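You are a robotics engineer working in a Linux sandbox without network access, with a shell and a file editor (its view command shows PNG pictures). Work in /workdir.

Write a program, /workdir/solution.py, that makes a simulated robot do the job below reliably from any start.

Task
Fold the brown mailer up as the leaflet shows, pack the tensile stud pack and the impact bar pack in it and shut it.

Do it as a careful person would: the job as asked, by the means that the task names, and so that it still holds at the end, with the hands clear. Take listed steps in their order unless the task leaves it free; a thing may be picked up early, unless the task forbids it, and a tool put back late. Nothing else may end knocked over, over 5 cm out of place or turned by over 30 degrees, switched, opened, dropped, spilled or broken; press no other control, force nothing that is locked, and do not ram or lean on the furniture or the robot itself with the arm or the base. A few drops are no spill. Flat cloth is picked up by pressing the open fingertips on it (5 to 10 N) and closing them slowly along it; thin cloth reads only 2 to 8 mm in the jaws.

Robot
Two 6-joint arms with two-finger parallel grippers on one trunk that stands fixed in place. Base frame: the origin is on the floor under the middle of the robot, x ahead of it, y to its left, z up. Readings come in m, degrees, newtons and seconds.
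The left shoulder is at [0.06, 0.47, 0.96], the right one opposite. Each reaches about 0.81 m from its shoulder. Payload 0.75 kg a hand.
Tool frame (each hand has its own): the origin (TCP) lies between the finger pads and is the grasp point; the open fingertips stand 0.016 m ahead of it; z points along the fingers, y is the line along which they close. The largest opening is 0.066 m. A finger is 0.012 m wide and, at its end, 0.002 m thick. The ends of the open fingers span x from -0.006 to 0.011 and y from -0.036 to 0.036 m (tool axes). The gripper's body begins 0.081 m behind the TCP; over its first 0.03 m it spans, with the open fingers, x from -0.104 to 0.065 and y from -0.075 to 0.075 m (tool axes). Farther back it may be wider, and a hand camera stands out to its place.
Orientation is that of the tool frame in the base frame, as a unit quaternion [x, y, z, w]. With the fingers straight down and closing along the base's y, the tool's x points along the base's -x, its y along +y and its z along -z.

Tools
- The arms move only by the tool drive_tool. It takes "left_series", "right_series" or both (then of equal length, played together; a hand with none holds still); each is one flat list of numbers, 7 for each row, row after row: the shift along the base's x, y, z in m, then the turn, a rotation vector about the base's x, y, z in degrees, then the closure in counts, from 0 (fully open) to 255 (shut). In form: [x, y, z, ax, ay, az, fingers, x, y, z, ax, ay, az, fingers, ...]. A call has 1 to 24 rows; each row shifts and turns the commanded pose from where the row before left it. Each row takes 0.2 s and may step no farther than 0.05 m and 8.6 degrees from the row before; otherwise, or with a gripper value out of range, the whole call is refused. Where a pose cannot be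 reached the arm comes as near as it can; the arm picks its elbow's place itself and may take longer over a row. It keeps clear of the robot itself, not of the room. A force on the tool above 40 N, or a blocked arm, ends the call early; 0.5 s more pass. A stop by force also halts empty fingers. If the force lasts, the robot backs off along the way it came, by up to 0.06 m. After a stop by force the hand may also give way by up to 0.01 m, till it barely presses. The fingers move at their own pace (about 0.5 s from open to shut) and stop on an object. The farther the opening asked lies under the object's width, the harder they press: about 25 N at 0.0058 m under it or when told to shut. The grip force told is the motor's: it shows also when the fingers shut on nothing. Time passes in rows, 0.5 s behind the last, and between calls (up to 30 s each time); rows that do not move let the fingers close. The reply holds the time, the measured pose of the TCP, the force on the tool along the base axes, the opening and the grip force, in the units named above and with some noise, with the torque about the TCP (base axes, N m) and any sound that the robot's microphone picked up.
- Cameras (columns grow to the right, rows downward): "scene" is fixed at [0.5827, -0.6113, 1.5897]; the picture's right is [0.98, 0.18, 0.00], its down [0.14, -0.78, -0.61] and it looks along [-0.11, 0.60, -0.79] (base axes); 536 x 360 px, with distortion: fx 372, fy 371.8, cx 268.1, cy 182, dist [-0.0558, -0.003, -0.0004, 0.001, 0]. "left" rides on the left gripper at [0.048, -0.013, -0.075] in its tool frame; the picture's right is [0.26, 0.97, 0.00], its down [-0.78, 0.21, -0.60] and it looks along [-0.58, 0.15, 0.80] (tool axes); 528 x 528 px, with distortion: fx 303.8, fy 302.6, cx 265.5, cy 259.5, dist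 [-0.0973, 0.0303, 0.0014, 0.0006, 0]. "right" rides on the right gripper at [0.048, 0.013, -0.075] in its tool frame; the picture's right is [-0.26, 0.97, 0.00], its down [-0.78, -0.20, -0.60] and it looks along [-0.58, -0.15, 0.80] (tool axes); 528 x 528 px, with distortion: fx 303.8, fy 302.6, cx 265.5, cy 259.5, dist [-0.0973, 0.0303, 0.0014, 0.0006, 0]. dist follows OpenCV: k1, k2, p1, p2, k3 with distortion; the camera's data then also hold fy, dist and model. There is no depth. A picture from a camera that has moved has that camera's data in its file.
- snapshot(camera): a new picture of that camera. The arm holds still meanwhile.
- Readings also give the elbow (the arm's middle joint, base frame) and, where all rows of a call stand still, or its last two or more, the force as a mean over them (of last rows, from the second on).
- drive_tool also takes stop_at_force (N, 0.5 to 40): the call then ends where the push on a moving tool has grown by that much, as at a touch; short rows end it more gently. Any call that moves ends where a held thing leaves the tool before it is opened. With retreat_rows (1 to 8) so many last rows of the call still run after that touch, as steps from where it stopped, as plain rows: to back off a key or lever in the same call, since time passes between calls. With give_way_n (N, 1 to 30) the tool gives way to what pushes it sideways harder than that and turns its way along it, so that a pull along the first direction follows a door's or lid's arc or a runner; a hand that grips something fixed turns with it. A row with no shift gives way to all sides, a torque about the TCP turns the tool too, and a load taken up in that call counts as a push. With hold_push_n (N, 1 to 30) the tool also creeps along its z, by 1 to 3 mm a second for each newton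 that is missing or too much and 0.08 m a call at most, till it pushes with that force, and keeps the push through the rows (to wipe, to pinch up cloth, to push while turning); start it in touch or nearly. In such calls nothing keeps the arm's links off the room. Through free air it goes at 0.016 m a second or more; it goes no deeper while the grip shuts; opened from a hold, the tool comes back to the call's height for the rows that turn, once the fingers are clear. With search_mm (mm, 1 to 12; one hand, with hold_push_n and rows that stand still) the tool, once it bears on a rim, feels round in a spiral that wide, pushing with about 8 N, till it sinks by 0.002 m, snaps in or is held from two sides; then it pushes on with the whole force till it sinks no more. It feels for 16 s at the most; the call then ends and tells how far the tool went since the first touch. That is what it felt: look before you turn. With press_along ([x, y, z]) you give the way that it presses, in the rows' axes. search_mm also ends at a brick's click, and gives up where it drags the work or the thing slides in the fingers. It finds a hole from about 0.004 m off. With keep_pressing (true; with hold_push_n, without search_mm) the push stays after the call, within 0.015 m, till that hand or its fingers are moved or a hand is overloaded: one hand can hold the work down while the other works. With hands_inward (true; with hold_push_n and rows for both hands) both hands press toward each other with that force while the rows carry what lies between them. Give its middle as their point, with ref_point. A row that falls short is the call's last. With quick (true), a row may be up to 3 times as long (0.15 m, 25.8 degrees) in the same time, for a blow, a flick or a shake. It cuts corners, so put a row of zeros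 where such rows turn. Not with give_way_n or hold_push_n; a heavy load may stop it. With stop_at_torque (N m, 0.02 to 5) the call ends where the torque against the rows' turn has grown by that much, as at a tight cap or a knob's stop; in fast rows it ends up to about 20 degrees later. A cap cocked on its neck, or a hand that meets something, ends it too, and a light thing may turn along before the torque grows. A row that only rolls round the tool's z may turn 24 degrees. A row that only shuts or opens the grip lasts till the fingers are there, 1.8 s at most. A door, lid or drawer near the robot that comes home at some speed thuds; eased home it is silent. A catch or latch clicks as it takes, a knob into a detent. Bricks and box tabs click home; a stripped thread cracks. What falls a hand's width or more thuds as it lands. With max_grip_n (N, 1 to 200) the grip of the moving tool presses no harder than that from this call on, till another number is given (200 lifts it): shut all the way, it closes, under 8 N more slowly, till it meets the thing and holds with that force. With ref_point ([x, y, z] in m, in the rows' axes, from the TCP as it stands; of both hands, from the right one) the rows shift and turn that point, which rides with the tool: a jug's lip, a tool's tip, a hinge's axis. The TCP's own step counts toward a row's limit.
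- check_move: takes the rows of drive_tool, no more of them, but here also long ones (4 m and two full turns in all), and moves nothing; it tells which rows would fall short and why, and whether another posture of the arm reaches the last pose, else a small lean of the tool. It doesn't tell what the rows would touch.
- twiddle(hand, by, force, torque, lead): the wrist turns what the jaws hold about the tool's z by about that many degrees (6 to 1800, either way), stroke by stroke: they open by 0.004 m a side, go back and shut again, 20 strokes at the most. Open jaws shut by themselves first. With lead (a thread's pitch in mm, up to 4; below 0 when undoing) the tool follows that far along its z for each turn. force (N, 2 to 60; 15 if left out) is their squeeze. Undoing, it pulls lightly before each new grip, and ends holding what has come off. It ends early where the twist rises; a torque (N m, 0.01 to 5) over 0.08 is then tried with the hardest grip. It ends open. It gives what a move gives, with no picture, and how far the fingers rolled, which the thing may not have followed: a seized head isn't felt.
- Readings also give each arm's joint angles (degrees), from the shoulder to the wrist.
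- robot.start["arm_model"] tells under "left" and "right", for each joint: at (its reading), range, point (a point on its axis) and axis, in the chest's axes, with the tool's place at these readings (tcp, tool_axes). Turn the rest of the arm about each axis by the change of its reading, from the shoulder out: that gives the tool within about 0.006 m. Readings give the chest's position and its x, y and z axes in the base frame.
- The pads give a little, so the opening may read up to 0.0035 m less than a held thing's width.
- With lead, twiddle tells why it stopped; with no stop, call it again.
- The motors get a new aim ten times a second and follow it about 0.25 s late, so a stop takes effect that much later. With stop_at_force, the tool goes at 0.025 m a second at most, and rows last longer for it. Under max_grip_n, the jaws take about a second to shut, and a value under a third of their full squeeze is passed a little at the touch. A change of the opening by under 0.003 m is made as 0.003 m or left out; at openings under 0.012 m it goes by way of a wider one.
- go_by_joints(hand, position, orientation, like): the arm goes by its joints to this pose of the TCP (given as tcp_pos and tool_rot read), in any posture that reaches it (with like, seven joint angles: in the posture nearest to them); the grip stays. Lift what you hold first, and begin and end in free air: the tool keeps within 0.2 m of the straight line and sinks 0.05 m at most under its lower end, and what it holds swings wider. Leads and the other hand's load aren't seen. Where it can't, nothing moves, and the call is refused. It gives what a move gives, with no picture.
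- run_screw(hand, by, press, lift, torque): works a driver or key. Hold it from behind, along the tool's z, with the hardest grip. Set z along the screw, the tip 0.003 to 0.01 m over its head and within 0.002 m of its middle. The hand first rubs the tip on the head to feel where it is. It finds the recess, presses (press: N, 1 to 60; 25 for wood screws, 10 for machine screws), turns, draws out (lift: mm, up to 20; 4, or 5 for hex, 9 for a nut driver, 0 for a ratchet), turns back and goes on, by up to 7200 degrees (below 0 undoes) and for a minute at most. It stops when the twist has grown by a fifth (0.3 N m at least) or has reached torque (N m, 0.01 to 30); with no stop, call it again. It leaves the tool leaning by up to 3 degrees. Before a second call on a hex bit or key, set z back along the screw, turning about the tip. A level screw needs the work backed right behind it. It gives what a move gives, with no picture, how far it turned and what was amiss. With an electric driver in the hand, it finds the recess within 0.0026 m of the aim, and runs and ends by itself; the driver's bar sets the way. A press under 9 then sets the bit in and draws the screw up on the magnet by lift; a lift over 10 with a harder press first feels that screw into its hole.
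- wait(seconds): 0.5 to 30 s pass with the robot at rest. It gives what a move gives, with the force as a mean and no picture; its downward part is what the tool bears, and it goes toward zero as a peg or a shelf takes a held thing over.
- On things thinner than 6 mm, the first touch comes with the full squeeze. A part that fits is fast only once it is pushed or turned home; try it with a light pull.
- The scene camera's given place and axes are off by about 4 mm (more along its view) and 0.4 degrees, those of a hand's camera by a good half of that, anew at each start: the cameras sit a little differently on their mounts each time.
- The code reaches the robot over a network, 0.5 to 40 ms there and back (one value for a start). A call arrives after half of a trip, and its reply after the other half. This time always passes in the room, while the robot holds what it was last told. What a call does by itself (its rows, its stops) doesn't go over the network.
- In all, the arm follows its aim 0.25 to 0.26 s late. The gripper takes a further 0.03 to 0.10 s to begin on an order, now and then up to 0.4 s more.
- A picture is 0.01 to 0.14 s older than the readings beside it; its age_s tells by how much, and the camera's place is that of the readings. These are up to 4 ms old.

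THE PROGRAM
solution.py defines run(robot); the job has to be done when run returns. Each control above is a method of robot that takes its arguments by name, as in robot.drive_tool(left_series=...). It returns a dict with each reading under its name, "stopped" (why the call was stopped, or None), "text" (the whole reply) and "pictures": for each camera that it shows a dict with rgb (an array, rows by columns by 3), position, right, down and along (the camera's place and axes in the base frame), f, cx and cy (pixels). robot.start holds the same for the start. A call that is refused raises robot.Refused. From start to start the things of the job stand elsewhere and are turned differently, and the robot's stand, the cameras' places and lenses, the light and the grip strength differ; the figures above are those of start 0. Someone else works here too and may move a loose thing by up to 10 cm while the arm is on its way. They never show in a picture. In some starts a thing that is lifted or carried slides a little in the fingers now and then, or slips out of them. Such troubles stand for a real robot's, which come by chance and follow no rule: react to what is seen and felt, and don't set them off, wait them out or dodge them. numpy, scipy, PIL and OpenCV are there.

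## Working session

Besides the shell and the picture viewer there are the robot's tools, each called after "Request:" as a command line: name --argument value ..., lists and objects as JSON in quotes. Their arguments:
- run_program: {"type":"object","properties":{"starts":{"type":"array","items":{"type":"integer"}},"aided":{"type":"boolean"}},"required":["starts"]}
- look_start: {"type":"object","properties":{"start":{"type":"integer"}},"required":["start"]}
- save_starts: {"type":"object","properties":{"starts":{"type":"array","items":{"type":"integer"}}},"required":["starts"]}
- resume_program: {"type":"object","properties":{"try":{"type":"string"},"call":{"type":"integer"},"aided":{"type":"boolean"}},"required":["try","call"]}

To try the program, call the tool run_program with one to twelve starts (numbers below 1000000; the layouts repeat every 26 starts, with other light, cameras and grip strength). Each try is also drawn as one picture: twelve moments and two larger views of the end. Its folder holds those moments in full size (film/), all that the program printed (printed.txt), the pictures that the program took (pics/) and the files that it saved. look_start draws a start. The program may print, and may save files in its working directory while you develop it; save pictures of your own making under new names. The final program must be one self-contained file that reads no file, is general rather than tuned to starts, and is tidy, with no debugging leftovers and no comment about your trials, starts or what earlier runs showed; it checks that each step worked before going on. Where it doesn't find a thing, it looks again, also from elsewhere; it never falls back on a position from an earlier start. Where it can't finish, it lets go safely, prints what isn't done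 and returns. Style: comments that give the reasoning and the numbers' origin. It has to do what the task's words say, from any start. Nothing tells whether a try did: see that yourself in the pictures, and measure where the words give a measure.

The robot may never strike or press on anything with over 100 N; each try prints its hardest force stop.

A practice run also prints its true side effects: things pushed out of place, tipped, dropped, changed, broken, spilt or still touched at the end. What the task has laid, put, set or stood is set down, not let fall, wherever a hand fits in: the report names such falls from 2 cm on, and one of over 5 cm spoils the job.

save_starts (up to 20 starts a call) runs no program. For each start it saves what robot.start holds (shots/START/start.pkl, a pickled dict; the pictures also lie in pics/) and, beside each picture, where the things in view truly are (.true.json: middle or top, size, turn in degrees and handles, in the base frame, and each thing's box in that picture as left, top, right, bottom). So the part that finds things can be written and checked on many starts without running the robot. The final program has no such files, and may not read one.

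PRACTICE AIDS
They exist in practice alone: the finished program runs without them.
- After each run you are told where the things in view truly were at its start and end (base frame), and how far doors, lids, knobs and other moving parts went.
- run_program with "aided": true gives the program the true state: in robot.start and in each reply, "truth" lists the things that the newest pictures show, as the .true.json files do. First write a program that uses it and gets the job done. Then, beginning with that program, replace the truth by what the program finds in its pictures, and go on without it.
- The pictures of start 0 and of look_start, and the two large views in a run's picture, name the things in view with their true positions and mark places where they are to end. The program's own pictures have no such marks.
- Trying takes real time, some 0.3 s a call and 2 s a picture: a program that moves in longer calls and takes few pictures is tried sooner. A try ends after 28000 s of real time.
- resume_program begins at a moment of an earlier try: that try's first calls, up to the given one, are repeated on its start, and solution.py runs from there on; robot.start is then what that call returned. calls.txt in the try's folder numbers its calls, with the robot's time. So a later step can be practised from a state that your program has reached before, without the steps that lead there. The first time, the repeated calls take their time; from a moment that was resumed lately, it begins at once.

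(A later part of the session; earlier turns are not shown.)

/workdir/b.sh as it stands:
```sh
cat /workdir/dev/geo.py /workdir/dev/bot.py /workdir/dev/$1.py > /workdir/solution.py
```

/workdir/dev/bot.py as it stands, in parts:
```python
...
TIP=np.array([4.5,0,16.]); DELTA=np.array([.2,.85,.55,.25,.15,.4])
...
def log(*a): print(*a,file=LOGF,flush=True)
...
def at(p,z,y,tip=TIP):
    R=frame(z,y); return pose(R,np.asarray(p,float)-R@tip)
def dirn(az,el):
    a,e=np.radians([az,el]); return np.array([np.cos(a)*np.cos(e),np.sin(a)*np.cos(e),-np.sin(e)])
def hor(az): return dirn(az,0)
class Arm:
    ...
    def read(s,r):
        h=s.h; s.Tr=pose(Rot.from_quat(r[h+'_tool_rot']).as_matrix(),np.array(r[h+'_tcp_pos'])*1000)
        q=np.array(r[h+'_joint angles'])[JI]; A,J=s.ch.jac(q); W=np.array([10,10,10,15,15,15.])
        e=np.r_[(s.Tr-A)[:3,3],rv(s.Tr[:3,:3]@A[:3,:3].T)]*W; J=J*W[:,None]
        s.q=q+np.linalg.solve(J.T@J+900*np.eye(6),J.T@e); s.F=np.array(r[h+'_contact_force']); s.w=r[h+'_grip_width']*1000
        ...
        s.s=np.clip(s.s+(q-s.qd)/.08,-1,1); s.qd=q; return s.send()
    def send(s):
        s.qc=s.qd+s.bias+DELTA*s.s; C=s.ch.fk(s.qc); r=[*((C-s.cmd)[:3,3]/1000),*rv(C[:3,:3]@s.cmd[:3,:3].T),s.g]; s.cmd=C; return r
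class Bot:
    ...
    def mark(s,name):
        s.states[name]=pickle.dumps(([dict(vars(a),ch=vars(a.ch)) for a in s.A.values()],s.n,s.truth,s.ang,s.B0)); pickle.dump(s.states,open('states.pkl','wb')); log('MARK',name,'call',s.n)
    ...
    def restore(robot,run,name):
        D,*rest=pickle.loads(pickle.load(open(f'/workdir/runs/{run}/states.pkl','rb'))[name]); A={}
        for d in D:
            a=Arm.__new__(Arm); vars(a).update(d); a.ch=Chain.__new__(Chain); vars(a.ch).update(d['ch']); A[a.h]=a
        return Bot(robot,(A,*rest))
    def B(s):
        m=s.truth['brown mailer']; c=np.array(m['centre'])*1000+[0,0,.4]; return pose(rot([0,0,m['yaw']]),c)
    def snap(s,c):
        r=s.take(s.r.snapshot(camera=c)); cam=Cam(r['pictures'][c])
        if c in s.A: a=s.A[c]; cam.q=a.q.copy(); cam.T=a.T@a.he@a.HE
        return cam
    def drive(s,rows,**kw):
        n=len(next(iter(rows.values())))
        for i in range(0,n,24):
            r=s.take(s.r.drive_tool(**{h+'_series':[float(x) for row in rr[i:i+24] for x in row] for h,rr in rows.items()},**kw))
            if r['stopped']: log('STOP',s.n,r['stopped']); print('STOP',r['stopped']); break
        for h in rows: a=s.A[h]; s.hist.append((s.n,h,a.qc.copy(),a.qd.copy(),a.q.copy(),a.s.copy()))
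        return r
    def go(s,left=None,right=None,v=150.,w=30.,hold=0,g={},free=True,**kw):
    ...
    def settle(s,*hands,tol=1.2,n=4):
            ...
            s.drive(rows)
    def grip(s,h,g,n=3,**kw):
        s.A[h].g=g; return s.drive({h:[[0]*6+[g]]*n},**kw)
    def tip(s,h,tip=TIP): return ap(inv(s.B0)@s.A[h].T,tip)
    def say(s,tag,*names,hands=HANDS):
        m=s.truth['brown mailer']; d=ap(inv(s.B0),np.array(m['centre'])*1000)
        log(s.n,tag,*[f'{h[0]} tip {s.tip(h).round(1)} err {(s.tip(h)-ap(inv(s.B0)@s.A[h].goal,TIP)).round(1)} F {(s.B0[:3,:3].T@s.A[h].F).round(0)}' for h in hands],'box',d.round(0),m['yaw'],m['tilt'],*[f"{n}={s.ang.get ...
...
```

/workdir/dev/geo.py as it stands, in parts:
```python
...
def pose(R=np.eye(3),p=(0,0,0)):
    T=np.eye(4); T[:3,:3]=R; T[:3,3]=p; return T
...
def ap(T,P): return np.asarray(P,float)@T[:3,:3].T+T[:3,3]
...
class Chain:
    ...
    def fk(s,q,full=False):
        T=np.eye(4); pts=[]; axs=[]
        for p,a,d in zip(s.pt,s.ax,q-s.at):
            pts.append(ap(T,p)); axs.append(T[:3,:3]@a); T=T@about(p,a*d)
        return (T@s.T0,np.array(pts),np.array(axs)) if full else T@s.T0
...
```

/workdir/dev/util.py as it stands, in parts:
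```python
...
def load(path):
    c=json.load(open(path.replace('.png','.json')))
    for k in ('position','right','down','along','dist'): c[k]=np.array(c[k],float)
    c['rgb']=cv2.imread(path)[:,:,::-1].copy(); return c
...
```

Request:
resume_program --try "007_start4" --call 21 --aided true

```text
start 4: the program ran to its end; ended at 127 s after 60 calls; force stops 4, the hardest at 44 N; side effects: none; picture: runs/010_start4/film.png
truly, at the start (base frame, m): brown mailer middle [0.371, 0.027, 0.741], turned -53.0 degrees; tensile stud pack middle [0.647, -0.148, 0.756], turned -17.0 degrees; brown mailer inside top [0.375, 0.029, 0.743], turned -53.0 degrees; impact bar pack middle [0.62, -0.24, 0.756], turned -17.0 degrees; brown mailer left outer wall middle [0.294, 0.129, 0.741], turned to 0.0 degrees (shut 90.0, open 0.0); brown mailer left wall top middle [0.274, 0.155, 0.741], turned to 0.0 degrees (shut 90.0, open 0.0); brown mailer left front ear middle [0.226, 0.07, 0.741], turned to -0.0 degrees (shut 90.0, open 0.0); brown mailer left inner wall middle [0.255, 0.181, 0.741], turned to 0.0 degrees (shut 90.0, open 0.0); brown mailer left back ear middle [0.369, 0.179, 0.741], turned to 0.0 degrees (shut 90.0, open 0.0); brown mailer front wall middle [0.299, -0.028, 0.741], turned to 0.0 degrees (shut 90.0, open 0.0); brown mailer back wall middle [0.444, 0.082, 0.741], turned to -0.0 degrees (shut 90.0, open 0.0); brown mailer left lid wing middle [0.451, 0.223, 0.741], turned to 0.0 degrees (shut 90.0, open 0.0); brown mailer lid middle [0.515, 0.136, 0.741], turned to -0.0 degrees (shut 90.0, open 0.0); brown mailer right outer wall middle [0.449, -0.075, 0.741], turned to 0.0 degrees (shut 90.0, open 0.0); brown mailer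 right front ear middle [0.374, -0.125, 0.741], turned to -0.0 degrees (shut 90.0, open 0.0); brown mailer right back ear middle [0.517, -0.016, 0.741], turned to 0.0 degrees (shut 90.0, open 0.0)
truly, at the end (base frame, m): brown mailer middle [0.371, 0.027, 0.741], turned -53.0 degrees; tensile stud pack middle [0.647, -0.148, 0.756], turned -17.0 degrees; brown mailer inside top [0.375, 0.029, 0.743], turned -53.0 degrees; impact bar pack middle [0.62, -0.24, 0.756], turned -17.0 degrees; brown mailer right front ear middle [0.374, -0.125, 0.741], turned to -0.0 degrees (shut 90.0, open 0.0); brown mailer left lid wing middle [0.451, 0.223, 0.741], turned to 0.0 degrees (shut 90.0, open 0.0); brown mailer left back ear middle [0.369, 0.179, 0.741], turned to 0.0 degrees (shut 90.0, open 0.0); brown mailer right inner wall middle [0.488, -0.127, 0.741], turned to 0.0 degrees (shut 90.0, open 0.0); brown mailer right wall top middle [0.469, -0.101, 0.741], turned to 0.0 degrees (shut 90.0, open 0.0); brown mailer right outer wall middle [0.449, -0.075, 0.741], turned to 0.0 degrees (shut 90.0, open 0.0); brown mailer left inner wall middle [0.255, 0.181, 0.741], turned to 0.0 degrees (shut 90.0, open 0.0); brown mailer left wall top middle [0.274, 0.155, 0.741], turned to 0.0 degrees (shut 90.0, open 0.0); brown mailer left outer wall middle [0.294, 0.129, 0.741], turned to 0.0 degrees (shut 90.0, open 0.0); brown mailer lid middle [0.515, 0.136, 0.741], turned to -0.0 degrees (shut 90.0, open 0.0); brown mailer front wall middle [0.299, -0.028, 0.741], turned to 0.0 degrees (shut 90.0, open 0.0); brown mailer back wall middle [0.444, 0.082, 0.741], turned to -0.0 degrees (shut 90.0, open 0.0)
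truly, parts that move: brown mailer left outer wall turns from 90 (shut) to 0 (open) degrees: 0 at the start, 0 to 0 on the way, 0 at the end; brown mailer left wall top turns from 90 (shut) to 0 (open) degrees: 0 at the start, 0 to 0 on the way, 0 at the end; brown mailer left front ear turns from 90 (shut) to 0 (open) degrees: -0 at the start, -0 to -0 on the way, -0 at the end; brown mailer left inner wall turns from 90 (shut) to 0 (open) degrees: 0 at the start, 0 to 0 on the way, 0 at the end; brown mailer left back ear turns from 90 (shut) to 0 (open) degrees: 0 at the start, 0 to 0 on the way, 0 at the end; brown mailer front wall turns from 90 (shut) to 0 (open) degrees: 0 at the start, 0 to 0 on the way, 0 at the end; brown mailer back wall turns from 90 (shut) to 0 (open) degrees: -0 at the start, -0 to -0 on the way, -0 at the end; brown mailer left lid wing turns from 90 (shut) to 0 (open) degrees: 0 at the start, 0 to 0 on the way, 0 at the end
STOP stopped in row 3 (left hand): the force on the tool passed its limit at 43 N (the readings are from after the stop); the commanded pose is now the measured one
STOP stopped in row 2 (left hand): the force on the tool passed its limit at 44 N (the readings are from after the stop); the commanded pose is now the measured one
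STOP stopped in row 1 (right hand): the force on the tool passed its limit at 40 N (the readings are from after the stop); the commanded pose is now the measured one
STOP stopped in row 3 (right hand): the force on the tool passed its limit at 42 N (the readings are from after the stop); the commanded pose is now the measured one
```

```bash
cd /workdir && cut -c1-150 runs/010_start4/log.txt | grep -v ODD | head -90; python3 - <<'E'
import pickle,numpy as np
np.set_printoptions(precision=2,suppress=True,linewidth=200)
D=pickle.load(open('runs/010_start4/D.pkl','rb'))
for d in D: print(d[0][0],d[1],d[2])
E
```

```text
28 0 0 -1 l tip [-190.7  149.6    0.6] err [-0.7 -0.4  1.6] F [-1. -1. 11.] box [ 0.  0. -0.] -53.0 0
29 0 0 -6 l tip [-190.6  149.7    0.3] err [-0.6 -0.3  6.3] F [-14.  -5.  25.] box [ 0.  0. -0.] -53.0 0
STOP 30 stopped in row 3 (left hand): the force on the tool passed its limit at 43 N (the readings are from after the stop); the commanded pose is now
30 0 0 -12 l tip [-189.9  148.2    0.9] err [ 0.1 -1.8 12.9] F [-0. -2.  2.] box [ 0.  0. -0.] -53.0 0
31 0 0 -18 l tip [-189.2  149.     0.5] err [ 0.8 -1.  18.5] F [-7. -4. 19.] box [ 0.  0. -0.] -53.0 0
32 0 0 -24 l tip [-189.2  149.2    0.2] err [ 0.8 -0.8 24.2] F [-14.  -4.  34.] box [ 0.  0. -0.] -53.0 0
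STOP 33 stopped in row 2 (left hand): the force on the tool passed its limit at 44 N (the readings are from after the stop); the commanded pose is now
33 8 0 -24 l tip [-189.2  149.     0.7] err [-7.2 -1.  24.7] F [ 1. -0.  6.] box [ 0.  0. -0.] -53.0 0
34 16 0 -24 l tip [-186.   150.9    0.9] err [-12.    0.9  24.9] F [-10.  -1.   8.] box [ 0.  0. -0.] -53.0 0
35 0 0 -24 l tip [-198.4  150.1    5. ] err [-8.4  0.1 29. ] F [ 7.  1. -5.] box [ 0.  0. -0.] -53.0 0
36 -8 0 -24 l tip [-207.2  150.3    4.7] err [-9.2  0.3 28.7] F [ 7.  2. -4.] box [ 0.  0. -0.] -53.0 0
37 -16 0 -24 l tip [-215.5  150.5    5.5] err [-9.5  0.5 29.5] F [ 7.  2. -5.] box [ 0.  0. -0.] -53.0 0
38 0 0 -24 l tip [-199.7  149.8    1.8] err [-9.7 -0.2 25.8] F [-6. -2.  2.] box [ 0.  0. -0.] -53.0 0
39 0 10 -24 l tip [-199.5  160.1    1.8] err [-9.5  0.1 25.8] F [-5. -4.  4.] box [ 0.  0. -0.] -53.0 0
40 0 20 -24 l tip [-199.4  169.4    0.7] err [-9.4 -0.6 24.7] F [-5. -5.  4.] box [ 0.  0. -0.] -53.0 0
41 0 30 -24 l tip [-199.3  179.9    1.3] err [-9.3 -0.1 25.3] F [-6. -4.  2.] box [ 0.  0. -0.] -53.0 0
42 0 0 -24 l tip [-198.6  151.4    5. ] err [-8.6  1.4 29. ] F [ 7.  3. -6.] box [ 0.  0. -0.] -53.0 0
43 0 -10 -24 l tip [-199.1  140.9    5.3] err [-9.1  0.9 29.3] F [ 5.  4. -6.] box [ 0.  0. -0.] -53.0 0
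44 0 -20 -24 l tip [-198.6  130.5    5.1] err [-8.6  0.5 29.1] F [ 6.  3. -5.] box [ 0.  0. -0.] -53.0 0
45 0 -30 -24 l tip [-198.1  119.1    5.4] err [-8.1 -0.9 29.4] F [ 6.  2. -6.] box [ 0.  0. -0.] -53.0 0
46 0 0 -24 l tip [-199.6  149.7    2. ] err [-9.6 -0.3 26. ] F [-4. -3.  4.] box [ 0.  0. -0.] -53.0 0
47 0 0 -12 l tip [-199.6  150.6   16.7] err [-9.6  0.6 28.7] F [ 5.  2. -6.] box [ 0.  0. -0.] -53.0 0
48 0 0 -6 l tip [-199.8  150.5   22.6] err [-9.8  0.5 28.6] F [ 6.  3. -7.] box [ 0.  0. -0.] -53.0 0
49 0 0 0 l tip [-199.3  150.4   29.1] err [-9.3  0.4 29.1] F [ 5.  4. -6.] box [ 0.  0. -0.] -53.0 0
50 0 0 6 l tip [-200.2  150.3   34.5] err [-10.2   0.3  28.5] F [ 5.  2. -6.] box [ 0.  0. -0.] -53.0 0
58 0 0 -1 r tip [ 200.8 -109.5    0.3] err [0.8 0.5 1.3] F [ 1. -9.  9.] box [ 0.  0. -0.] -53.0 0
59 0 0 -6 r tip [ 201.  -109.4    0.2] err [1.  0.6 6.2] F [  1. -16.  21.] box [ 0.  0. -0.] -53.0 0
60 0 0 -12 r tip [ 201.2 -109.2   -0.1] err [ 1.2  0.8 11.9] F [  0. -21.  33.] box [ 0.  0. -0.] -53.0 0
STOP 61 stopped in row 1 (right hand): the force on the tool passed its limit at 40 N (the readings are from after the stop); the commanded pose is no
61 0 0 -18 r tip [ 203.  -108.3    0.6] err [ 3.   1.7 18.6] F [ 1.  2. -0.] box [ 0.  0. -0.] -53.0 0
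62 0 0 -24 r tip [ 203.2 -107.4    0.3] err [ 3.2  2.6 24.3] F [ 1. -4. 13.] box [ 0.  0. -0.] -53.0 0
63 8 0 -24 r tip [ 203.2 -107.5    0.3] err [-4.8  2.5 24.3] F [-2. -4. 10.] box [ 0.  0. -0.] -53.0 0
64 16 0 -24 r tip [ 203.2 -107.7    0.4] err [-12.8   2.3  24.4] F [-5. -5.  9.] box [ 0.  0. -0.] -53.0 0
65 0 0 -24 r tip [ 203.2 -107.3    0.3] err [ 3.2  2.7 24.3] F [ 2. -5. 10.] box [ 0.  0. -0.] -53.0 0
66 -8 0 -24 r tip [ 203.  -107.3    0.3] err [11.   2.7 24.3] F [ 5. -4.  9.] box [ 0.  0. -0.] -53.0 0
67 -16 0 -24 r tip [ 202.3 -107.1    0.4] err [18.3  2.9 24.4] F [ 9. -6. 10.] box [ 0.  0. -0.] -53.0 0
68 0 0 -24 r tip [ 202.5 -107.3    0.4] err [ 2.5  2.7 24.4] F [0. 9. 0.] box [ 0.  0. -0.] -53.0 0
69 0 10 -24 r tip [ 202.9 -107.     0.3] err [ 2.9 -7.  24.3] F [  1. -22.  19.] box [ 0.  0. -0.] -53.0 0
STOP 70 stopped in row 3 (right hand): the force on the tool passed its limit at 42 N (the readings are from after the stop); the commanded pose is no
70 0 20 -24 r tip [ 202.8 -104.3    0.5] err [  2.8 -14.3  24.5] F [-0.  6. -0.] box [ 0.  0. -0.] -53.0 0
71 0 30 -24 r tip [202.6 -98.7   1. ] err [  2.6 -18.7  25. ] F [-1. -8.  3.] box [ 0.  0. -0.] -53.0 0
72 0 0 -24 r tip [ 204.  -127.5    4.7] err [  4.  -17.5  28.7] F [ 1.  9. -6.] box [ 0.  0. -0.] -53.0 0
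73 0 -10 -24 r tip [ 203.4 -137.8    5.3] err [  3.4 -17.8  29.3] F [-1.  6. -6.] box [ 0.  0. -0.] -53.0 0
74 0 -20 -24 r tip [ 203.2 -147.1    5.9] err [  3.2 -17.1  29.9] F [ 1.  8. -6.] box [ 0.  0. -0.] -53.0 0
75 0 -30 -24 r tip [ 203.4 -156.2    5.5] err [  3.4 -16.2  29.5] F [ 1.  8. -6.] box [ 0.  0. -0.] -53.0 0
76 0 0 -24 r tip [ 202.1 -128.4    1.8] err [  2.1 -18.4  25.8] F [-0. -8.  3.] box [ 0.  0. -0.] -53.0 0
77 0 0 -12 r tip [ 201.7 -128.2   17.2] err [  1.7 -18.2  29.2] F [-2.  8. -7.] box [ 0.  0. -0.] -53.0 0
78 0 0 -6 r tip [ 201.7 -128.6   22.9] err [  1.7 -18.6  28.9] F [-1.  7. -5.] box [ 0.  0. -0.] -53.0 0
79 0 0 0 r tip [ 201.9 -129.1   28.7] err [  1.9 -19.1  28.7] F [-1.  7. -5.] box [ 0.  0. -0.] -53.0 0
80 0 0 6 r tip [ 201.5 -129.8   34.3] err [  1.5 -19.8  28.3] F [-1.  6. -6.] box [ 0.  0. -0.] -53.0 0
time: 125.3
left_tcp_pos: [0.3789, 0.2708, 0.8881]
left_tool_rot: [0.556, 0.818, -0.048, 0.139]
left_contact_force: [0.4, 0.5, 0.0]
left_mean force: [-0.04, -0.15, 0.02]
left_ft_torque: [-0.02, -0.01, 0.02]
left_grip_width: 0.0
left_grip_force: 0.2
left_joint angles: [28.3, 3.9, 0.0, 122.1, 11.0, 39.2, -47.8]
left_elbow: [0.13, 0.432, 1.2551]
right_tcp_pos: [0.3891, -0.203, 0.7933]
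right_tool_rot: [-0.34, 0.931, 0.03, 0.131]
right_contact_force: [4.0, 4.2, -6.1]
right_mean force: [4.71, 4.73, -5.58]
right_ft_torque: [0.05, -0.1, -0.04]
right_grip_width: 0.0
right_grip_force: 0.0
right_joint angles: [39.8, 23.4, 0.0, 115.5, -3.9, 25.9, 3.0]
right_elbow: [0.193, -0.3589, 1.2121]
right joints allow a turn about the tool's z of: [170.0, -170.0]
chest position: [-0.0, 0.0, 0.96]
chest axes: [[1.0, 0.0, 0.0], [0.0, 1.0, 0.0], [0.0, 0.0, 1.0]]
stops so far: 4, the hardest at 44 N
l [ 0.75  1.43 -0.12 -2.67 -2.68  2.93] [ 0.08 -3.16 -1.11  0.07  0.2   0.  ]
l [ 0.81  2.24 -0.46 -2.04 -3.35  2.24] [-0.1  -6.25  1.41 -0.08  1.62  0.03]
l [ 0.63  3.42 -1.06 -1.04 -4.32  1.03] [-0.28 -8.87  2.39 -0.05  2.42  0.06]
l [ 0.8   4.38 -1.3  -0.61 -4.88  0.7 ] [ 0.05 -4.22  0.61 -0.02  1.02  0.03]
l [ 1.11  5.39 -1.5  -0.71 -5.69  0.89] [-0.25 -8.7   0.62  0.    2.02  0.09]
l [ 2.05  6.14 -3.05 -2.54 -4.98  3.38] [ 0.06 -2.32 -1.38  0.16 -0.24  0.09]
l [ 2.57  6.44 -3.76 -2.98 -4.79  4.26] [-0.46 -0.55  3.73 -0.42  1.78 -0.13]
l [ 2.08  5.47 -2.62 -2.94 -5.21  3.87] [ 0.19  0.59 -2.22  0.22 -0.9   0.06]
l [ 1.9   5.61 -2.65 -0.89 -5.09  1.87] [ 0.34  0.45 -2.3   0.3  -0.89  0.11]
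l [ 2.06  5.87 -2.73 -0.68 -5.25  1.7 ] [ 0.18  0.4  -2.36  0.24 -0.91  0.08]
l [ 2.37  6.66 -3.63 -2.62 -4.79  3.88] [-0.27  0.17  2.35 -0.22  0.88 -0.05]
l [ 1.85  6.58 -3.5  -1.79 -4.73  2.15] [ 0.38 -0.12  2.14  0.12  1.02  0.17]
l [ 1.84  6.32 -3.48 -2.45 -4.66  3.08] [ 0.65 -0.49  1.87  0.1   1.03  0.1 ]
l [ 1.8   6.32 -3.32 -1.71 -4.78  2.82] [ 0.26  0.04  2.35 -0.1   1.06  0.01]
l [ 2.45  5.47 -2.48 -1.55 -5.19  2.77] [-0.29  0.78 -2.17  0.03 -1.07 -0.04]
l [ 2.28  5.68 -2.68 -1.02 -5.03  2.32] [-0.48  1.09 -1.67 -0.09 -0.93 -0.11]
l [ 2.22  5.72 -2.83 -1.8  -4.74  2.58] [-0.31  0.58 -2.22  0.1  -1.03  0.02]
l [ 2.08  5.8  -2.83 -2.26 -4.92  3.11] [-0.41  0.8  -1.91  0.14 -1.05  0.1 ]
l [ 2.    6.65 -3.54 -2.63 -5.    3.28] [ 0.5  -0.27  1.96  0.08  0.99  0.11]
l [ 2.01  5.41 -2.18 -1.72 -5.5   3.14] [-0.28  1.23 -1.36 -0.   -0.93 -0.03]
l [ 2.01  5.4  -2.14 -1.94 -5.53  3.34] [-0.03  1.26 -1.23 -0.05 -0.88 -0.1 ]
l [ 2.    5.49 -2.12 -2.38 -5.42  3.32] [-0.09  1.   -1.63  0.01 -0.91 -0.06]
l [ 2.    5.44 -2.14 -2.43 -5.39  3.53] [-0.07  1.25 -1.04 -0.01 -0.83 -0.06]
r [-0.64  0.45 -1.03  4.34 -0.73 -4.63] [-0.12 -1.96  1.79  0.02  1.27  0.01]
r [-0.63  1.18 -1.06  4.4  -1.42 -4.61] [-0.18 -5.63  1.8  -0.02  2.08 -0.02]
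r [-0.63  2.05 -1.13  4.48 -2.19 -4.65] [-0.04 -9.35  2.09 -0.03  3.1  -0.05]
r [-0.4   3.06 -1.23  4.52 -2.85 -4.51] [-0.51 -0.28 -0.79 -0.19 -0.29 -0.09]
r [-0.4   3.91 -1.33  4.6  -3.35 -4.55] [-0.37 -4.13 -0.71 -0.13  0.57 -0.06]
r [-1.36  3.79 -1.18  4.73 -3.28 -5.08] [ 1.2  -4.17 -1.51  0.27 -0.    0.09]
r [-2.28  3.89 -1.31  4.24 -3.26 -4.81] [ 2.37 -3.3  -0.29  0.51  0.51  0.12]
r [-0.04  3.92 -1.36  4.81 -3.25 -4.56] [-0.78 -3.77 -0.62 -0.18  0.35 -0.06]
r [ 0.88  3.94 -1.41  5.26 -3.14 -4.75] [-2.11 -3.47 -0.35 -0.46  0.46 -0.1 ]
r [ 1.78  3.97 -1.44  5.38 -3.02 -4.73] [-3.61 -2.98  0.62 -0.72  0.89 -0.13]
r [-0.46  3.18 -0.5   4.98 -2.83 -5.17] [ 0.07 -2.11 -3.87 -0.04 -1.63  0.02]
r [-0.42  4.51 -2.38  4.81 -4.06 -4.99] [ 0.02 -4.2   4.8   0.04  3.32  0.01]
r [-0.44  5.19 -3.82  4.71 -3.76 -4.8 ] [ 0.12 -1.   -2.42 -0.02 -0.99 -0.01]
r [-0.48  5.74 -4.99  4.74 -3.14 -4.85] [ 0.1   0.34  2.83  0.01  1.4  -0.03]
r [-0.22  4.69 -3.53  5.19 -4.36 -5.47] [-0.55  0.85 -2.21 -0.23 -1.16 -0.09]
r [-0.24  4.85 -3.4   5.35 -4.84 -5.62] [-0.4   1.06 -1.96 -0.04 -1.2   0.06]
r [-0.28  5.08 -3.51  5.75 -4.58 -5.93] [-0.48  0.91 -2.1  -0.15 -1.08 -0.05]
r [-0.3   5.03 -3.29  6.07 -4.76 -6.33] [-0.35  0.82 -2.17 -0.09 -1.08 -0.02]
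r [-0.63  5.98 -4.64  5.62 -3.86 -5.84] [0.22 0.2  2.64 0.14 1.24 0.07]
r [-0.63  4.79 -3.43  5.28 -4.3  -5.45] [ 0.46  1.07 -1.87  0.08 -1.23  0.02]
r [-0.63  4.73 -3.33  5.22 -4.42 -5.49] [ 0.42  1.26 -1.38  0.08 -0.98  0.02]
r [-0.62  4.75 -3.37  5.25 -4.36 -5.43] [ 0.19  1.16 -1.73 -0.01 -1.21  0.01]
r [-0.65  4.73 -3.37  5.1  -4.39 -5.46] [ 0.26  1.15 -1.5   0.06 -1.1   0.04]
```

```bash
cd /workdir
python3 - <<'E'
s=open('/workdir/dev/bot.py').read()
s=s.replace("SH={","KP=np.array([1.45,4.6,4.3,.5,1.25,.2])\nSH={",1)
s=s.replace("s.qc=s.qd+s.bias+DELTA*s.s; C=","s.qc=s.qd+s.bias+DELTA*s.s+s.push(); C=")
s=s.replace("    def send(s):","""    f=np.zeros(3)
    def push(s):
        T,p,a=s.ch.fk(s.qd+s.off,True); return np.cross(a,ap(T,TIP)-p)@s.f/1000/KP
    def send(s):""")
s=s.replace("    def grip(s,","""    def press(s,h,f,n=3):
        a=s.A[h]; f0=a.f; rows=[]
        for k in range(n): a.f=f0+(s.B0[:3,:3]@np.array(f,float)-f0)*(k+1)/n; rows.append(a.send())
        return s.drive({h:rows})
    def grip(s,""")
open('/workdir/dev/bot.py','w').write(s)
E
cat > dev/e7.py <<'E'
def run(robot):
    b=Bot.restore(robot,'007_start4','cal'); B=b.B0
    Lp=lambda z:B@at([0,0,z],dirn(0,70),hor(90))
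    b.go(left=Lp(60),g={'left':255}); b.go(left=Lp(10),v=60); b.settle('left'); b.say('above',hands=['left'])
    b.go(left=Lp(2.5),v=30,free=False); b.say('touch',hands=['left'])
    for f in(5,10): b.press('left',[0,0,-f]); b.say(f'press {f}',hands=['left'])
    Rp=lambda y,z:B@at([70,y,z],dirn(90,60),hor(180))
    b.go(right=Rp(-130,80),g={'right':255}); b.go(right=Rp(-132,10),v=60); b.settle('right'); b.say('above',hands=['right'])
    for z in (4,): b.go(right=Rp(-132,z),v=30,free=False); b.say('down',hands=['right'])
    b.snap('right'); b.snap('scene'); b.mark('ready')
    for y in (-128,-124,-121,-118,-115): b.go(right=Rp(y,3),v=30,free=False); b.say('push','front',hands=['right'])
    for a in (5,10,15,20,30,45):
        r=54; b.go(right=Rp(-61.5-r*np.cos(np.radians(a)),2+r*np.sin(np.radians(a))),v=30,free=False); b.snap('scene'); b.say(f'arc{a}','front',hands=['right'])
    b.snap('right'); b.snap('scene'); b.say('seen','front')
    b.go(right=Rp(-140,50),v=30); b.say('left go','front'); b.snap('scene'); b.say('seen','front')
E
sh b.sh e7
```

```text
(no output)
```

Request:
resume_program --try "007_start4" --call 21 --aided true

```text
start 4: the program ran to its end; ended at 70 s after 35 calls; force stops 0; side effects: sp mailer is still touched; picture: runs/011_start4/film.png
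truly, at the start (base frame, m): brown mailer middle [0.371, 0.027, 0.741], turned -53.0 degrees; tensile stud pack middle [0.647, -0.148, 0.756], turned -17.0 degrees; brown mailer inside top [0.375, 0.029, 0.743], turned -53.0 degrees; impact bar pack middle [0.62, -0.24, 0.756], turned -17.0 degrees; brown mailer left outer wall middle [0.294, 0.129, 0.741], turned to 0.0 degrees (shut 90.0, open 0.0); brown mailer left wall top middle [0.274, 0.155, 0.741], turned to 0.0 degrees (shut 90.0, open 0.0); brown mailer left front ear middle [0.226, 0.07, 0.741], turned to -0.0 degrees (shut 90.0, open 0.0); brown mailer left inner wall middle [0.255, 0.181, 0.741], turned to 0.0 degrees (shut 90.0, open 0.0); brown mailer left back ear middle [0.369, 0.179, 0.741], turned to 0.0 degrees (shut 90.0, open 0.0); brown mailer front wall middle [0.299, -0.028, 0.741], turned to 0.0 degrees (shut 90.0, open 0.0); brown mailer back wall middle [0.444, 0.082, 0.741], turned to -0.0 degrees (shut 90.0, open 0.0); brown mailer left lid wing middle [0.451, 0.223, 0.741], turned to 0.0 degrees (shut 90.0, open 0.0); brown mailer lid middle [0.515, 0.136, 0.741], turned to -0.0 degrees (shut 90.0, open 0.0); brown mailer right outer wall middle [0.449, -0.075, 0.741], turned to 0.0 degrees (shut 90.0, open 0.0); brown mailer right front ear middle [0.374, -0.125, 0.741], turned to -0.0 degrees (shut 90.0, open 0.0); brown mailer right back ear middle [0.517, -0.016, 0.741], turned to 0.0 degrees (shut 90.0, open 0.0)
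truly, at the end (base frame, m): brown mailer middle [0.372, 0.028, 0.741], turned -52.0 degrees; tensile stud pack middle [0.647, -0.148, 0.756], turned -17.0 degrees; brown mailer inside top [0.375, 0.03, 0.743], turned -52.0 degrees; impact bar pack middle [0.62, -0.24, 0.756], turned -17.0 degrees; brown mailer back wall middle [0.444, 0.083, 0.741], turned to 0.0 degrees (shut 90.0, open 0.0); brown mailer front wall middle [0.3, -0.028, 0.741], turned to 0.0 degrees (shut 90.0, open 0.0); brown mailer right front ear middle [0.375, -0.124, 0.742], turned to 0.0 degrees (shut 90.0, open 0.0); brown mailer right outer wall middle [0.45, -0.074, 0.742], turned to 0.0 degrees (shut 90.0, open 0.0); brown mailer left outer wall middle [0.294, 0.129, 0.741], turned to 0.0 degrees (shut 90.0, open 0.0); brown mailer right back ear middle [0.518, -0.015, 0.742], turned to 0.0 degrees (shut 90.0, open 0.0); brown mailer left back ear middle [0.369, 0.179, 0.742], turned to 0.0 degrees (shut 90.0, open 0.0); brown mailer right wall top middle [0.47, -0.1, 0.742], turned to -0.0 degrees (shut 90.0, open 0.0); brown mailer left wall top middle [0.274, 0.155, 0.742], turned to -0.0 degrees (shut 90.0, open 0.0); brown mailer lid middle [0.515, 0.138, 0.741], turned to -0.0 degrees (shut 90.0, open 0.0); brown mailer right inner wall middle [0.49, -0.126, 0.742], turned to -0.0 degrees (shut 90.0, open 0.0); brown mailer left inner wall middle [0.254, 0.181, 0.742], turned to -0.0 degrees (shut 90.0, open 0.0)
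truly, parts that move: brown mailer left outer wall turns from 90 (shut) to 0 (open) degrees: 0 at the start, 0 to 0 on the way, 0 at the end; brown mailer left wall top turns from 90 (shut) to 0 (open) degrees: 0 at the start, 0 to 0 on the way, -0 at the end; brown mailer left front ear turns from 90 (shut) to 0 (open) degrees: -0 at the start, -0 to -0 on the way, 0 at the end; brown mailer left inner wall turns from 90 (shut) to 0 (open) degrees: 0 at the start, 0 to 0 on the way, -0 at the end; brown mailer left back ear turns from 90 (shut) to 0 (open) degrees: 0 at the start, 0 to 0 on the way, 0 at the end; brown mailer front wall turns from 90 (shut) to 0 (open) degrees: 0 at the start, 0 to 0 on the way, 0 at the end; brown mailer back wall turns from 90 (shut) to 0 (open) degrees: -0 at the start, -0 to -0 on the way, 0 at the end; brown mailer left lid wing turns from 90 (shut) to 0 (open) degrees: 0 at the start, 0 to 0 on the way, 0 at the end
```

```bash
cd /workdir && cut -c1-200 $(ls -d runs/* | tail -1)/log.txt; ls $(ls -d runs/* | tail -1)/pics
```

```text
24 above l tip [ 0.3 -0.4 10.4] err [ 0.3 -0.4  0.4] F [ 0.  1. -6.] box [ 0.  0. -0.] -53.0 0
25 touch l tip [ 2.9 -0.9  4.1] err [ 2.9 -0.9  1.6] F [-2.  2.  3.] box [ 0.  0. -0.] -53.0 0
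26 press 5 l tip [ 2.8 -1.3  3.6] err [ 2.8 -1.3  1.1] F [1. 1. 8.] box [ 0.  0. -0.] -53.0 0
27 press 10 l tip [ 2.9 -1.4  3.3] err [ 2.9 -1.4  0.8] F [-6.  1. 13.] box [ 0.  0. -0.] -53.0 0
32 above r tip [  69.4 -131.7    9.9] err [-0.6  0.3 -0.1] F [ 4. -6.  3.] box [ 0.  0. -0.] -53.0 0
33 down r tip [  69.8 -131.     4.8] err [-0.2  1.   0.8] F [ 3. -5.  6.] box [ 0.  0. -0.] -53.0 0
MARK ready call 35
36 push r tip [  70.2 -127.9    3.4] err [0.2 0.1 0.4] F [ 2. -7.  3.] box [ 0.  0. -0.] -53.0 0 front=0.0
37 push r tip [  69.5 -124.2    2.8] err [-0.5 -0.2 -0.2] F [ 2. -7.  4.] box [ 0.  0. -0.] -53.0 0 front=0.0
38 push r tip [  69.6 -121.7    3.4] err [-0.4 -0.7  0.4] F [ 2. -7.  3.] box [ 0.  0. -0.] -53.0 0 front=0.0
39 push r tip [  69.9 -118.6    3.5] err [-0.1 -0.6  0.5] F [  3. -10.  10.] box [-0.  1. -0.] -53.0 0 front=-0.0
40 push r tip [  70.1 -118.1    3.5] err [ 0.1 -3.1  0.5] F [  5. -16.  11.] box [-0.  1. -0.] -52.0 0 front=-0.0
42 arc5 r tip [  70.7 -116.5    8.5] err [ 0.7 -1.2  1.8] F [-1.  2. -6.] box [-0.  1. -0.] -52.0 0 front=0.0
44 arc10 r tip [  71.7 -113.9   13.5] err [1.7 0.7 2.2] F [-1.  2. -2.] box [-0.  1. -0.] -52.0 0 front=0.0
46 arc15 r tip [  70.1 -110.1   21.2] err [0.1 3.6 5.2] F [-1.  2. -3.] box [-0.  1. -0.] -52.0 0 front=0.0
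48 arc20 r tip [  69.9 -109.2   24.7] err [-0.1  3.   4.3] F [-0. -2. -5.] box [-0.  1. -0.] -52.0 0 front=0.0
50 arc30 r tip [  70.3 -104.4   34.1] err [0.3 3.8 5.1] F [ 0. -0. -6.] box [-0.  1. -0.] -52.0 0 front=0.0
52 arc45 r tip [ 70.9 -95.4  44.7] err [0.9 4.2 4.5] F [ 0. -0. -5.] box [-0.  1. -0.] -52.0 0 front=0.0
54 seen l tip [ 2.8 -0.2  3.3] err [ 2.8 -0.2  0.8] F [-1.  1. 14.] r tip [ 70.9 -95.4  44.7] err [0.9 4.2 4.5] F [ 0. -0. -5.] box [-0.  1. -0.] -52.0 0 front=0.0
55 left go l tip [ 2.9 -0.3  3.3] err [ 2.9 -0.3  0.8] F [-1.  1. 15.] r tip [  71.1 -136.6   54.9] err [1.1 3.4 4.9] F [-3.  8. -7.] box [-0.  1. -0.] -52.0 0 front=0.0
56 seen l tip [ 2.9 -0.3  3.3] err [ 2.9 -0.3  0.8] F [-1.  1. 15.] r tip [  71.1 -136.6   54.9] err [1.1 3.4 4.9] F [-3.  8. -7.] box [-0.  1. -0.] -52.0 0 front=0.0
029_scene.json
029_scene.png
045_right.json
045_right.png
046_scene.json
046_scene.png
053_scene.json
053_scene.png
055_scene.json
055_scene.png
057_scene.json
057_scene.png
059_scene.json
059_scene.png
061_scene.json
061_scene.png
063_scene.json
063_scene.png
064_right.json
064_right.png
065_scene.json
065_scene.png
067_scene.json
067_scene.png
```

```bash
cd /workdir && cat > dev/e7.py <<'E'
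def run(robot):
    b=Bot.restore(robot,'007_start4','cal'); B=b.B0
    Lp=lambda z:B@at([-30,0,z],dirn(0,70),hor(90))
    b.go(left=Lp(60),g={'left':255}); b.go(left=Lp(10),v=60); b.settle('left'); b.say('above',hands=['left'])
    b.go(left=Lp(2.5),v=30,free=False); b.say('touch',hands=['left'])
    for f in(10,): b.press('left',[0,0,-f]); b.say(f'press {f}',hands=['left'])
    Rp=lambda x,z:B@at([x,0,z],dirn(180,65),dirn(180,-25))
    N=('outerR','topR','innerR')
    b.go(right=Rp(235,80),g={'right':255}); b.go(right=Rp(235,8),v=60); b.settle('right'); b.say('above',hands=['right'])
    for z in (2,-1,-2): b.go(right=Rp(235,z),v=30,free=False); b.say('down',hands=['right'])
    b.snap('right'); b.snap('scene'); b.mark('ready')
    for x in (230,225,220,215,210): b.go(right=Rp(x,-1.5),v=30,free=False); b.say('push',*N,hands=['right'])
    for a in (2,5,10,15,20,30,45):
        r=112; b.go(right=Rp(98.3+r*np.cos(np.radians(a)),-1+r*np.sin(np.radians(a))),v=30,free=False); b.snap('scene'); b.say(f'arc{a}',*N,hands=['right'])
    b.snap('right'); b.snap('scene'); b.say('seen',*N)
    b.go(right=Rp(250,80),v=30); b.say('left go',*N); b.snap('scene'); b.say('seen',*N)
E
sh b.sh e7; cat > last.sh <<'E'
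d=$(ls -d /workdir/runs/* | tail -1); echo $d; cut -c1-${1:-200} $d/log.txt | tail -${2:-80}
E
```

```text
(no output)
```

Request:
resume_program --try "007_start4" --call 21 --aided true

```text
start 4: the program ran to its end; ended at 75 s after 40 calls; force stops 0; side effects: sp mailer is still touched; picture: runs/012_start4/film.png
truly, at the start (base frame, m): brown mailer middle [0.371, 0.027, 0.741], turned -53.0 degrees; tensile stud pack middle [0.647, -0.148, 0.756], turned -17.0 degrees; brown mailer inside top [0.375, 0.029, 0.743], turned -53.0 degrees; impact bar pack middle [0.62, -0.24, 0.756], turned -17.0 degrees; brown mailer left outer wall middle [0.294, 0.129, 0.741], turned to 0.0 degrees (shut 90.0, open 0.0); brown mailer left wall top middle [0.274, 0.155, 0.741], turned to 0.0 degrees (shut 90.0, open 0.0); brown mailer left front ear middle [0.226, 0.07, 0.741], turned to -0.0 degrees (shut 90.0, open 0.0); brown mailer left inner wall middle [0.255, 0.181, 0.741], turned to 0.0 degrees (shut 90.0, open 0.0); brown mailer left back ear middle [0.369, 0.179, 0.741], turned to 0.0 degrees (shut 90.0, open 0.0); brown mailer front wall middle [0.299, -0.028, 0.741], turned to 0.0 degrees (shut 90.0, open 0.0); brown mailer back wall middle [0.444, 0.082, 0.741], turned to -0.0 degrees (shut 90.0, open 0.0); brown mailer left lid wing middle [0.451, 0.223, 0.741], turned to 0.0 degrees (shut 90.0, open 0.0); brown mailer lid middle [0.515, 0.136, 0.741], turned to -0.0 degrees (shut 90.0, open 0.0); brown mailer right outer wall middle [0.449, -0.075, 0.741], turned to 0.0 degrees (shut 90.0, open 0.0); brown mailer right front ear middle [0.374, -0.125, 0.741], turned to -0.0 degrees (shut 90.0, open 0.0); brown mailer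 right back ear middle [0.517, -0.016, 0.741], turned to 0.0 degrees (shut 90.0, open 0.0)
truly, at the end (base frame, m): brown mailer middle [0.372, 0.026, 0.741], turned -53.0 degrees; tensile stud pack middle [0.647, -0.148, 0.756], turned -17.0 degrees; brown mailer inside top [0.375, 0.028, 0.743], turned -53.0 degrees; impact bar pack middle [0.62, -0.24, 0.756], turned -17.0 degrees; brown mailer back wall middle [0.445, 0.081, 0.742], turned to 0.0 degrees (shut 90.0, open 0.0); brown mailer left outer wall middle [0.295, 0.128, 0.742], turned to 0.0 degrees (shut 90.0, open 0.0); brown mailer front wall middle [0.3, -0.029, 0.742], turned to 0.0 degrees (shut 90.0, open 0.0); brown mailer right inner wall middle [0.489, -0.128, 0.742], turned to -0.0 degrees (shut 90.0, open 0.0); brown mailer left back ear middle [0.37, 0.178, 0.742], turned to 0.0 degrees (shut 90.0, open 0.0); brown mailer left wall top middle [0.275, 0.154, 0.742], turned to -0.0 degrees (shut 90.0, open 0.0); brown mailer left front ear middle [0.227, 0.069, 0.742], turned to 0.0 degrees (shut 90.0, open 0.0); brown mailer right wall top middle [0.469, -0.102, 0.742], turned to 0.1 degrees (shut 90.0, open 0.0); dispatch board middle [0.634, -0.194, 0.744], turned -17.0 degrees; brown mailer right outer wall middle [0.45, -0.076, 0.742], turned to 0.4 degrees (shut 90.0, open 0.0); brown mailer left inner wall middle [0.255, 0.18, 0.742], turned to -0.0 degrees (shut 90.0, open 0.0); brown mailer right back ear middle [0.518, -0.017, 0.742], turned to 0.0 degrees (shut 90.0, open 0.0)
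truly, parts that move: brown mailer left outer wall turns from 90 (shut) to 0 (open) degrees: 0 at the start, 0 to 0 on the way, 0 at the end; brown mailer left wall top turns from 90 (shut) to 0 (open) degrees: 0 at the start, 0 to 0 on the way, -0 at the end; brown mailer left front ear turns from 90 (shut) to 0 (open) degrees: -0 at the start, -0 to -0 on the way, 0 at the end; brown mailer left inner wall turns from 90 (shut) to 0 (open) degrees: 0 at the start, 0 to 0 on the way, -0 at the end; brown mailer left back ear turns from 90 (shut) to 0 (open) degrees: 0 at the start, 0 to 0 on the way, 0 at the end; brown mailer front wall turns from 90 (shut) to 0 (open) degrees: 0 at the start, 0 to 0 on the way, 0 at the end; brown mailer back wall turns from 90 (shut) to 0 (open) degrees: -0 at the start, -0 to -0 on the way, 0 at the end; brown mailer left lid wing turns from 90 (shut) to 0 (open) degrees: 0 at the start, 0 to 0 on the way, 0 at the end
```

```bash
cd /workdir && sh last.sh
```

```text
/workdir/runs/012_start4
27 above l tip [-31.4   0.2   8.6] err [-1.4  0.2 -1.4] F [-10.   0.   2.] box [ 0.  0. -0.] -53.0 0
28 touch l tip [-29.1   0.    3.8] err [0.9 0.  1.3] F [-8. -0.  6.] box [ 1.  0. -0.] -53.0 0
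29 press 10 l tip [-28.5  -0.3   3.1] err [ 1.5 -0.3  0.6] F [-2. -0. 15.] box [ 1.  0. -0.] -53.0 0
33 above r tip [235.2   0.8   7.5] err [ 0.2  0.8 -0.5] F [ -2. -17.   3.] box [ 1.  0. -0.] -53.0 0
34 down r tip [235.2   3.3   2.5] err [0.2 3.3 0.5] F [ 0. -3.  2.] box [ 1.  0. -0.] -53.0 0
35 down r tip [234.2   2.9   0.7] err [-0.8  2.9  1.7] F [-1. -7.  4.] box [ 1.  0. -0.] -53.0 0
36 down r tip [234.    2.3  -0.7] err [-1.   2.3  1.3] F [ -3. -14.   4.] box [ 1.  0. -0.] -53.0 0
MARK ready call 38
39 push r tip [232.6   1.4  -0.4] err [2.6 1.4 1.1] F [ 5. 17. -4.] box [ 1.  0. -0.] -53.0 0 outerR=0.0 topR=-0.0 innerR=-0.0
40 push r tip [230.2   0.7  -0.4] err [5.2 0.7 1.1] F [ 6. 16. -4.] box [ 1.  0. -0.] -53.0 0 outerR=0.0 topR=-0.0 innerR=-0.0
41 push r tip [225.9   1.   -0.4] err [5.9 1.  1.1] F [ 5. 17. -5.] box [ 1.  0. -0.] -53.0 0 outerR=0.0 topR=-0.0 innerR=-0.0
42 push r tip [224.5   1.4  -0.4] err [9.5 1.4 1.1] F [ 6. 16. -5.] box [ 1.  0. -0.] -53.0 0 outerR=0.0 topR=-0.0 innerR=-0.0
43 push r tip [224.3   1.4  -0.3] err [14.3  1.4  1.2] F [ 7. 17. -0.] box [ 1.  0. -0.] -53.0 0 outerR=0.0 topR=-0.0 innerR=-0.0
45 arc2 r tip [224.5   0.1   2. ] err [14.2  0.1 -0.9] F [ 7. 16. -6.] box [ 1.  0. -0.] -53.0 0 outerR=1.1 topR=0.0 innerR=-0.0
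47 arc5 r tip [210.5  -4.5   4.2] err [ 0.6 -4.5 -4.6] F [ 1.  3. -6.] box [ 1.  0. -0.] -53.0 0 outerR=0.4 topR=0.1 innerR=-0.0
49 arc10 r tip [208.1  -1.   16.4] err [-0.5 -1.  -2.1] F [ 2. 12. -5.] box [ 1.  0. -0.] -53.0 0 outerR=0.4 topR=0.1 innerR=-0.0
51 arc15 r tip [206.9  -0.6  25.6] err [ 0.4 -0.6 -2.4] F [ 3. 11. -6.] box [ 1.  0. -0.] -53.0 0 outerR=0.4 topR=0.1 innerR=-0.0
53 arc20 r tip [203.6  -0.4  35.6] err [ 0.1 -0.4 -1.7] F [ 3. 14. -5.] box [ 1.  0. -0.] -53.0 0 outerR=0.4 topR=0.1 innerR=-0.0
55 arc30 r tip [196.2   0.3  54. ] err [ 0.9  0.3 -1. ] F [ 2. 18. -4.] box [ 1.  0. -0.] -53.0 0 outerR=0.4 topR=0.1 innerR=-0.0
57 arc45 r tip [177.2  -1.5  76.2] err [-0.3 -1.5 -2. ] F [ 1.  8. -4.] box [ 1.  0. -0.] -53.0 0 outerR=0.4 topR=0.1 innerR=-0.0
59 seen l tip [-28.3  -0.3   3.2] err [ 1.7 -0.3  0.7] F [-2. -0. 16.] r tip [177.2  -1.5  76.2] err [-0.3 -1.5 -2. ] F [ 1.  8. -4.] box [ 1.  0. -0.] -53.0 0 outerR=0.4 topR=0.1 innerR=-0.0
60 left go l tip [-28.3  -0.2   3.2] err [ 1.7 -0.2  0.7] F [-2.  1. 15.] r tip [248.8   0.7  79.4] err [-1.2  0.7 -0.6] F [ -4. -17.   1.] box [ 1.  0. -0.] -53.0 0 outerR=0.4 topR=0.1 innerR=-0.0
61 seen l tip [-28.3  -0.2   3.2] err [ 1.7 -0.2  0.7] F [-2.  1. 15.] r tip [248.8   0.7  79.4] err [-1.2  0.7 -0.6] F [ -4. -17.   1.] box [ 1.  0. -0.] -53.0 0 outerR=0.4 topR=0.1 innerR=-0.0
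```

```bash
cd /workdir && cat > dev/e7.py <<'E'
def run(robot):
    b=Bot.restore(robot,'007_start4','cal'); B=b.B0
    Lp=lambda z:B@at([-30,0,z],dirn(0,70),hor(90))
    b.go(left=Lp(60),g={'left':255}); b.go(left=Lp(10),v=60); b.settle('left')
    b.go(left=Lp(2.5),v=30,free=False); b.press('left',[0,0,-10])
    N=('outerR','topR','innerR')
    def say(t): log(b.n,t,b.tip('right',tp).round(1),[b.ang[n] for n in N],(B[:3,:3].T@b.R.F).round(0))
    for tilt,push in((20,6),(30,6),(40,6),(40,14),(50,8)):
        y=dirn(180,-tilt); tp=np.array([4.5,-34,16.]); log('TRIAL',tilt,push)
        Rp=lambda x,z:B@at([x,0,z],dirn(180,90-tilt),y,tp)
        b.go(right=Rp(235,50),g={'right':0}); b.go(right=Rp(235,8),v=60); b.settle('right'); b.snap('scene')
        b.go(right=Rp(235,-2),v=30,free=False); say('down')
        b.go(right=Rp(223-push-3,-2),v=30,free=False); say('push'); b.snap('right')
        for z in (1,4,8,14): b.go(right=Rp(223-push-3,z),v=15,free=False); say(f'z{z}')
        b.snap('right')
        b.go(right=Rp(245,16),v=60); say('off')
        b.go(right=Rp(245,50)); b.go(right=Rp(200,50)); b.go(right=Rp(200,1),v=60,free=False); say('flat');  b.go(right=Rp(200,50))
E
sh b.sh e7; python3 dev/dry.py 4 2>&1 | tail -3
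```

```text
left min [34. -7. 97. -6. 22.  1.] max [ 57.  38. 106.  -4.  79.  30.]
right min [ 20.  -7.  44.  -2.  66. -28.] max [ 35.  68. 106.  46.  90.  32.]
```

Request:
resume_program --try "007_start4" --call 21 --aided true

```text
start 4: the program ran to its end; ended at 141 s after 106 calls; force stops 0; side effects: sp mailer is still touched; picture: runs/013_start4/film.png
truly, at the start (base frame, m): brown mailer middle [0.371, 0.027, 0.741], turned -53.0 degrees; tensile stud pack middle [0.647, -0.148, 0.756], turned -17.0 degrees; brown mailer inside top [0.375, 0.029, 0.743], turned -53.0 degrees; impact bar pack middle [0.62, -0.24, 0.756], turned -17.0 degrees; brown mailer left outer wall middle [0.294, 0.129, 0.741], turned to 0.0 degrees (shut 90.0, open 0.0); brown mailer left wall top middle [0.274, 0.155, 0.741], turned to 0.0 degrees (shut 90.0, open 0.0); brown mailer left front ear middle [0.226, 0.07, 0.741], turned to -0.0 degrees (shut 90.0, open 0.0); brown mailer left inner wall middle [0.255, 0.181, 0.741], turned to 0.0 degrees (shut 90.0, open 0.0); brown mailer left back ear middle [0.369, 0.179, 0.741], turned to 0.0 degrees (shut 90.0, open 0.0); brown mailer front wall middle [0.299, -0.028, 0.741], turned to 0.0 degrees (shut 90.0, open 0.0); brown mailer back wall middle [0.444, 0.082, 0.741], turned to -0.0 degrees (shut 90.0, open 0.0); brown mailer left lid wing middle [0.451, 0.223, 0.741], turned to 0.0 degrees (shut 90.0, open 0.0); brown mailer lid middle [0.515, 0.136, 0.741], turned to -0.0 degrees (shut 90.0, open 0.0); brown mailer right outer wall middle [0.449, -0.075, 0.741], turned to 0.0 degrees (shut 90.0, open 0.0); brown mailer right front ear middle [0.374, -0.125, 0.741], turned to -0.0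 degrees (shut 90.0, open 0.0); brown mailer right back ear middle [0.517, -0.016, 0.741], turned to 0.0 degrees (shut 90.0, open 0.0)
truly, at the end (base frame, m): brown mailer middle [0.372, 0.025, 0.741], turned -53.0 degrees; tensile stud pack middle [0.647, -0.148, 0.756], turned -17.0 degrees; brown mailer inside top [0.375, 0.027, 0.743], turned -53.0 degrees; impact bar pack middle [0.62, -0.24, 0.756], turned -17.0 degrees; brown mailer right inner wall middle [0.488, -0.13, 0.741], turned to 0.0 degrees (shut 90.0, open 0.0); brown mailer right wall top middle [0.469, -0.104, 0.742], turned to -0.0 degrees (shut 90.0, open 0.0); brown mailer back wall middle [0.445, 0.08, 0.741], turned to 0.0 degrees (shut 90.0, open 0.0); brown mailer left outer wall middle [0.295, 0.127, 0.742], turned to 0.0 degrees (shut 90.0, open 0.0); brown mailer front wall middle [0.299, -0.03, 0.742], turned to 0.0 degrees (shut 90.0, open 0.0); brown mailer right outer wall middle [0.449, -0.078, 0.742], turned to 0.0 degrees (shut 90.0, open 0.0); brown mailer left back ear middle [0.37, 0.176, 0.742], turned to 0.0 degrees (shut 90.0, open 0.0); brown mailer left wall top middle [0.275, 0.153, 0.742], turned to -0.0 degrees (shut 90.0, open 0.0); brown mailer right back ear middle [0.517, -0.019, 0.742], turned to 0.0 degrees (shut 90.0, open 0.0); brown mailer right front ear middle [0.374, -0.127, 0.742], turned to 0.0 degrees (shut 90.0, open 0.0); brown mailer left inner wall middle [0.256, 0.179, 0.742], turned to -0.0 degrees (shut 90.0, open 0.0); brown mailer lid middle [0.516, 0.133, 0.741], turned to -0.0 degrees (shut 90.0, open 0.0)
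truly, parts that move: brown mailer left outer wall turns from 90 (shut) to 0 (open) degrees: 0 at the start, 0 to 0 on the way, 0 at the end; brown mailer left wall top turns from 90 (shut) to 0 (open) degrees: 0 at the start, 0 to 0 on the way, -0 at the end; brown mailer left front ear turns from 90 (shut) to 0 (open) degrees: -0 at the start, -0 to -0 on the way, 0 at the end; brown mailer left inner wall turns from 90 (shut) to 0 (open) degrees: 0 at the start, 0 to 0 on the way, -0 at the end; brown mailer left back ear turns from 90 (shut) to 0 (open) degrees: 0 at the start, 0 to 0 on the way, 0 at the end; brown mailer front wall turns from 90 (shut) to 0 (open) degrees: 0 at the start, 0 to 0 on the way, 0 at the end; brown mailer back wall turns from 90 (shut) to 0 (open) degrees: -0 at the start, -0 to -0 on the way, 0 at the end; brown mailer left lid wing turns from 90 (shut) to 0 (open) degrees: 0 at the start, 0 to 0 on the way, 0 at the end
```

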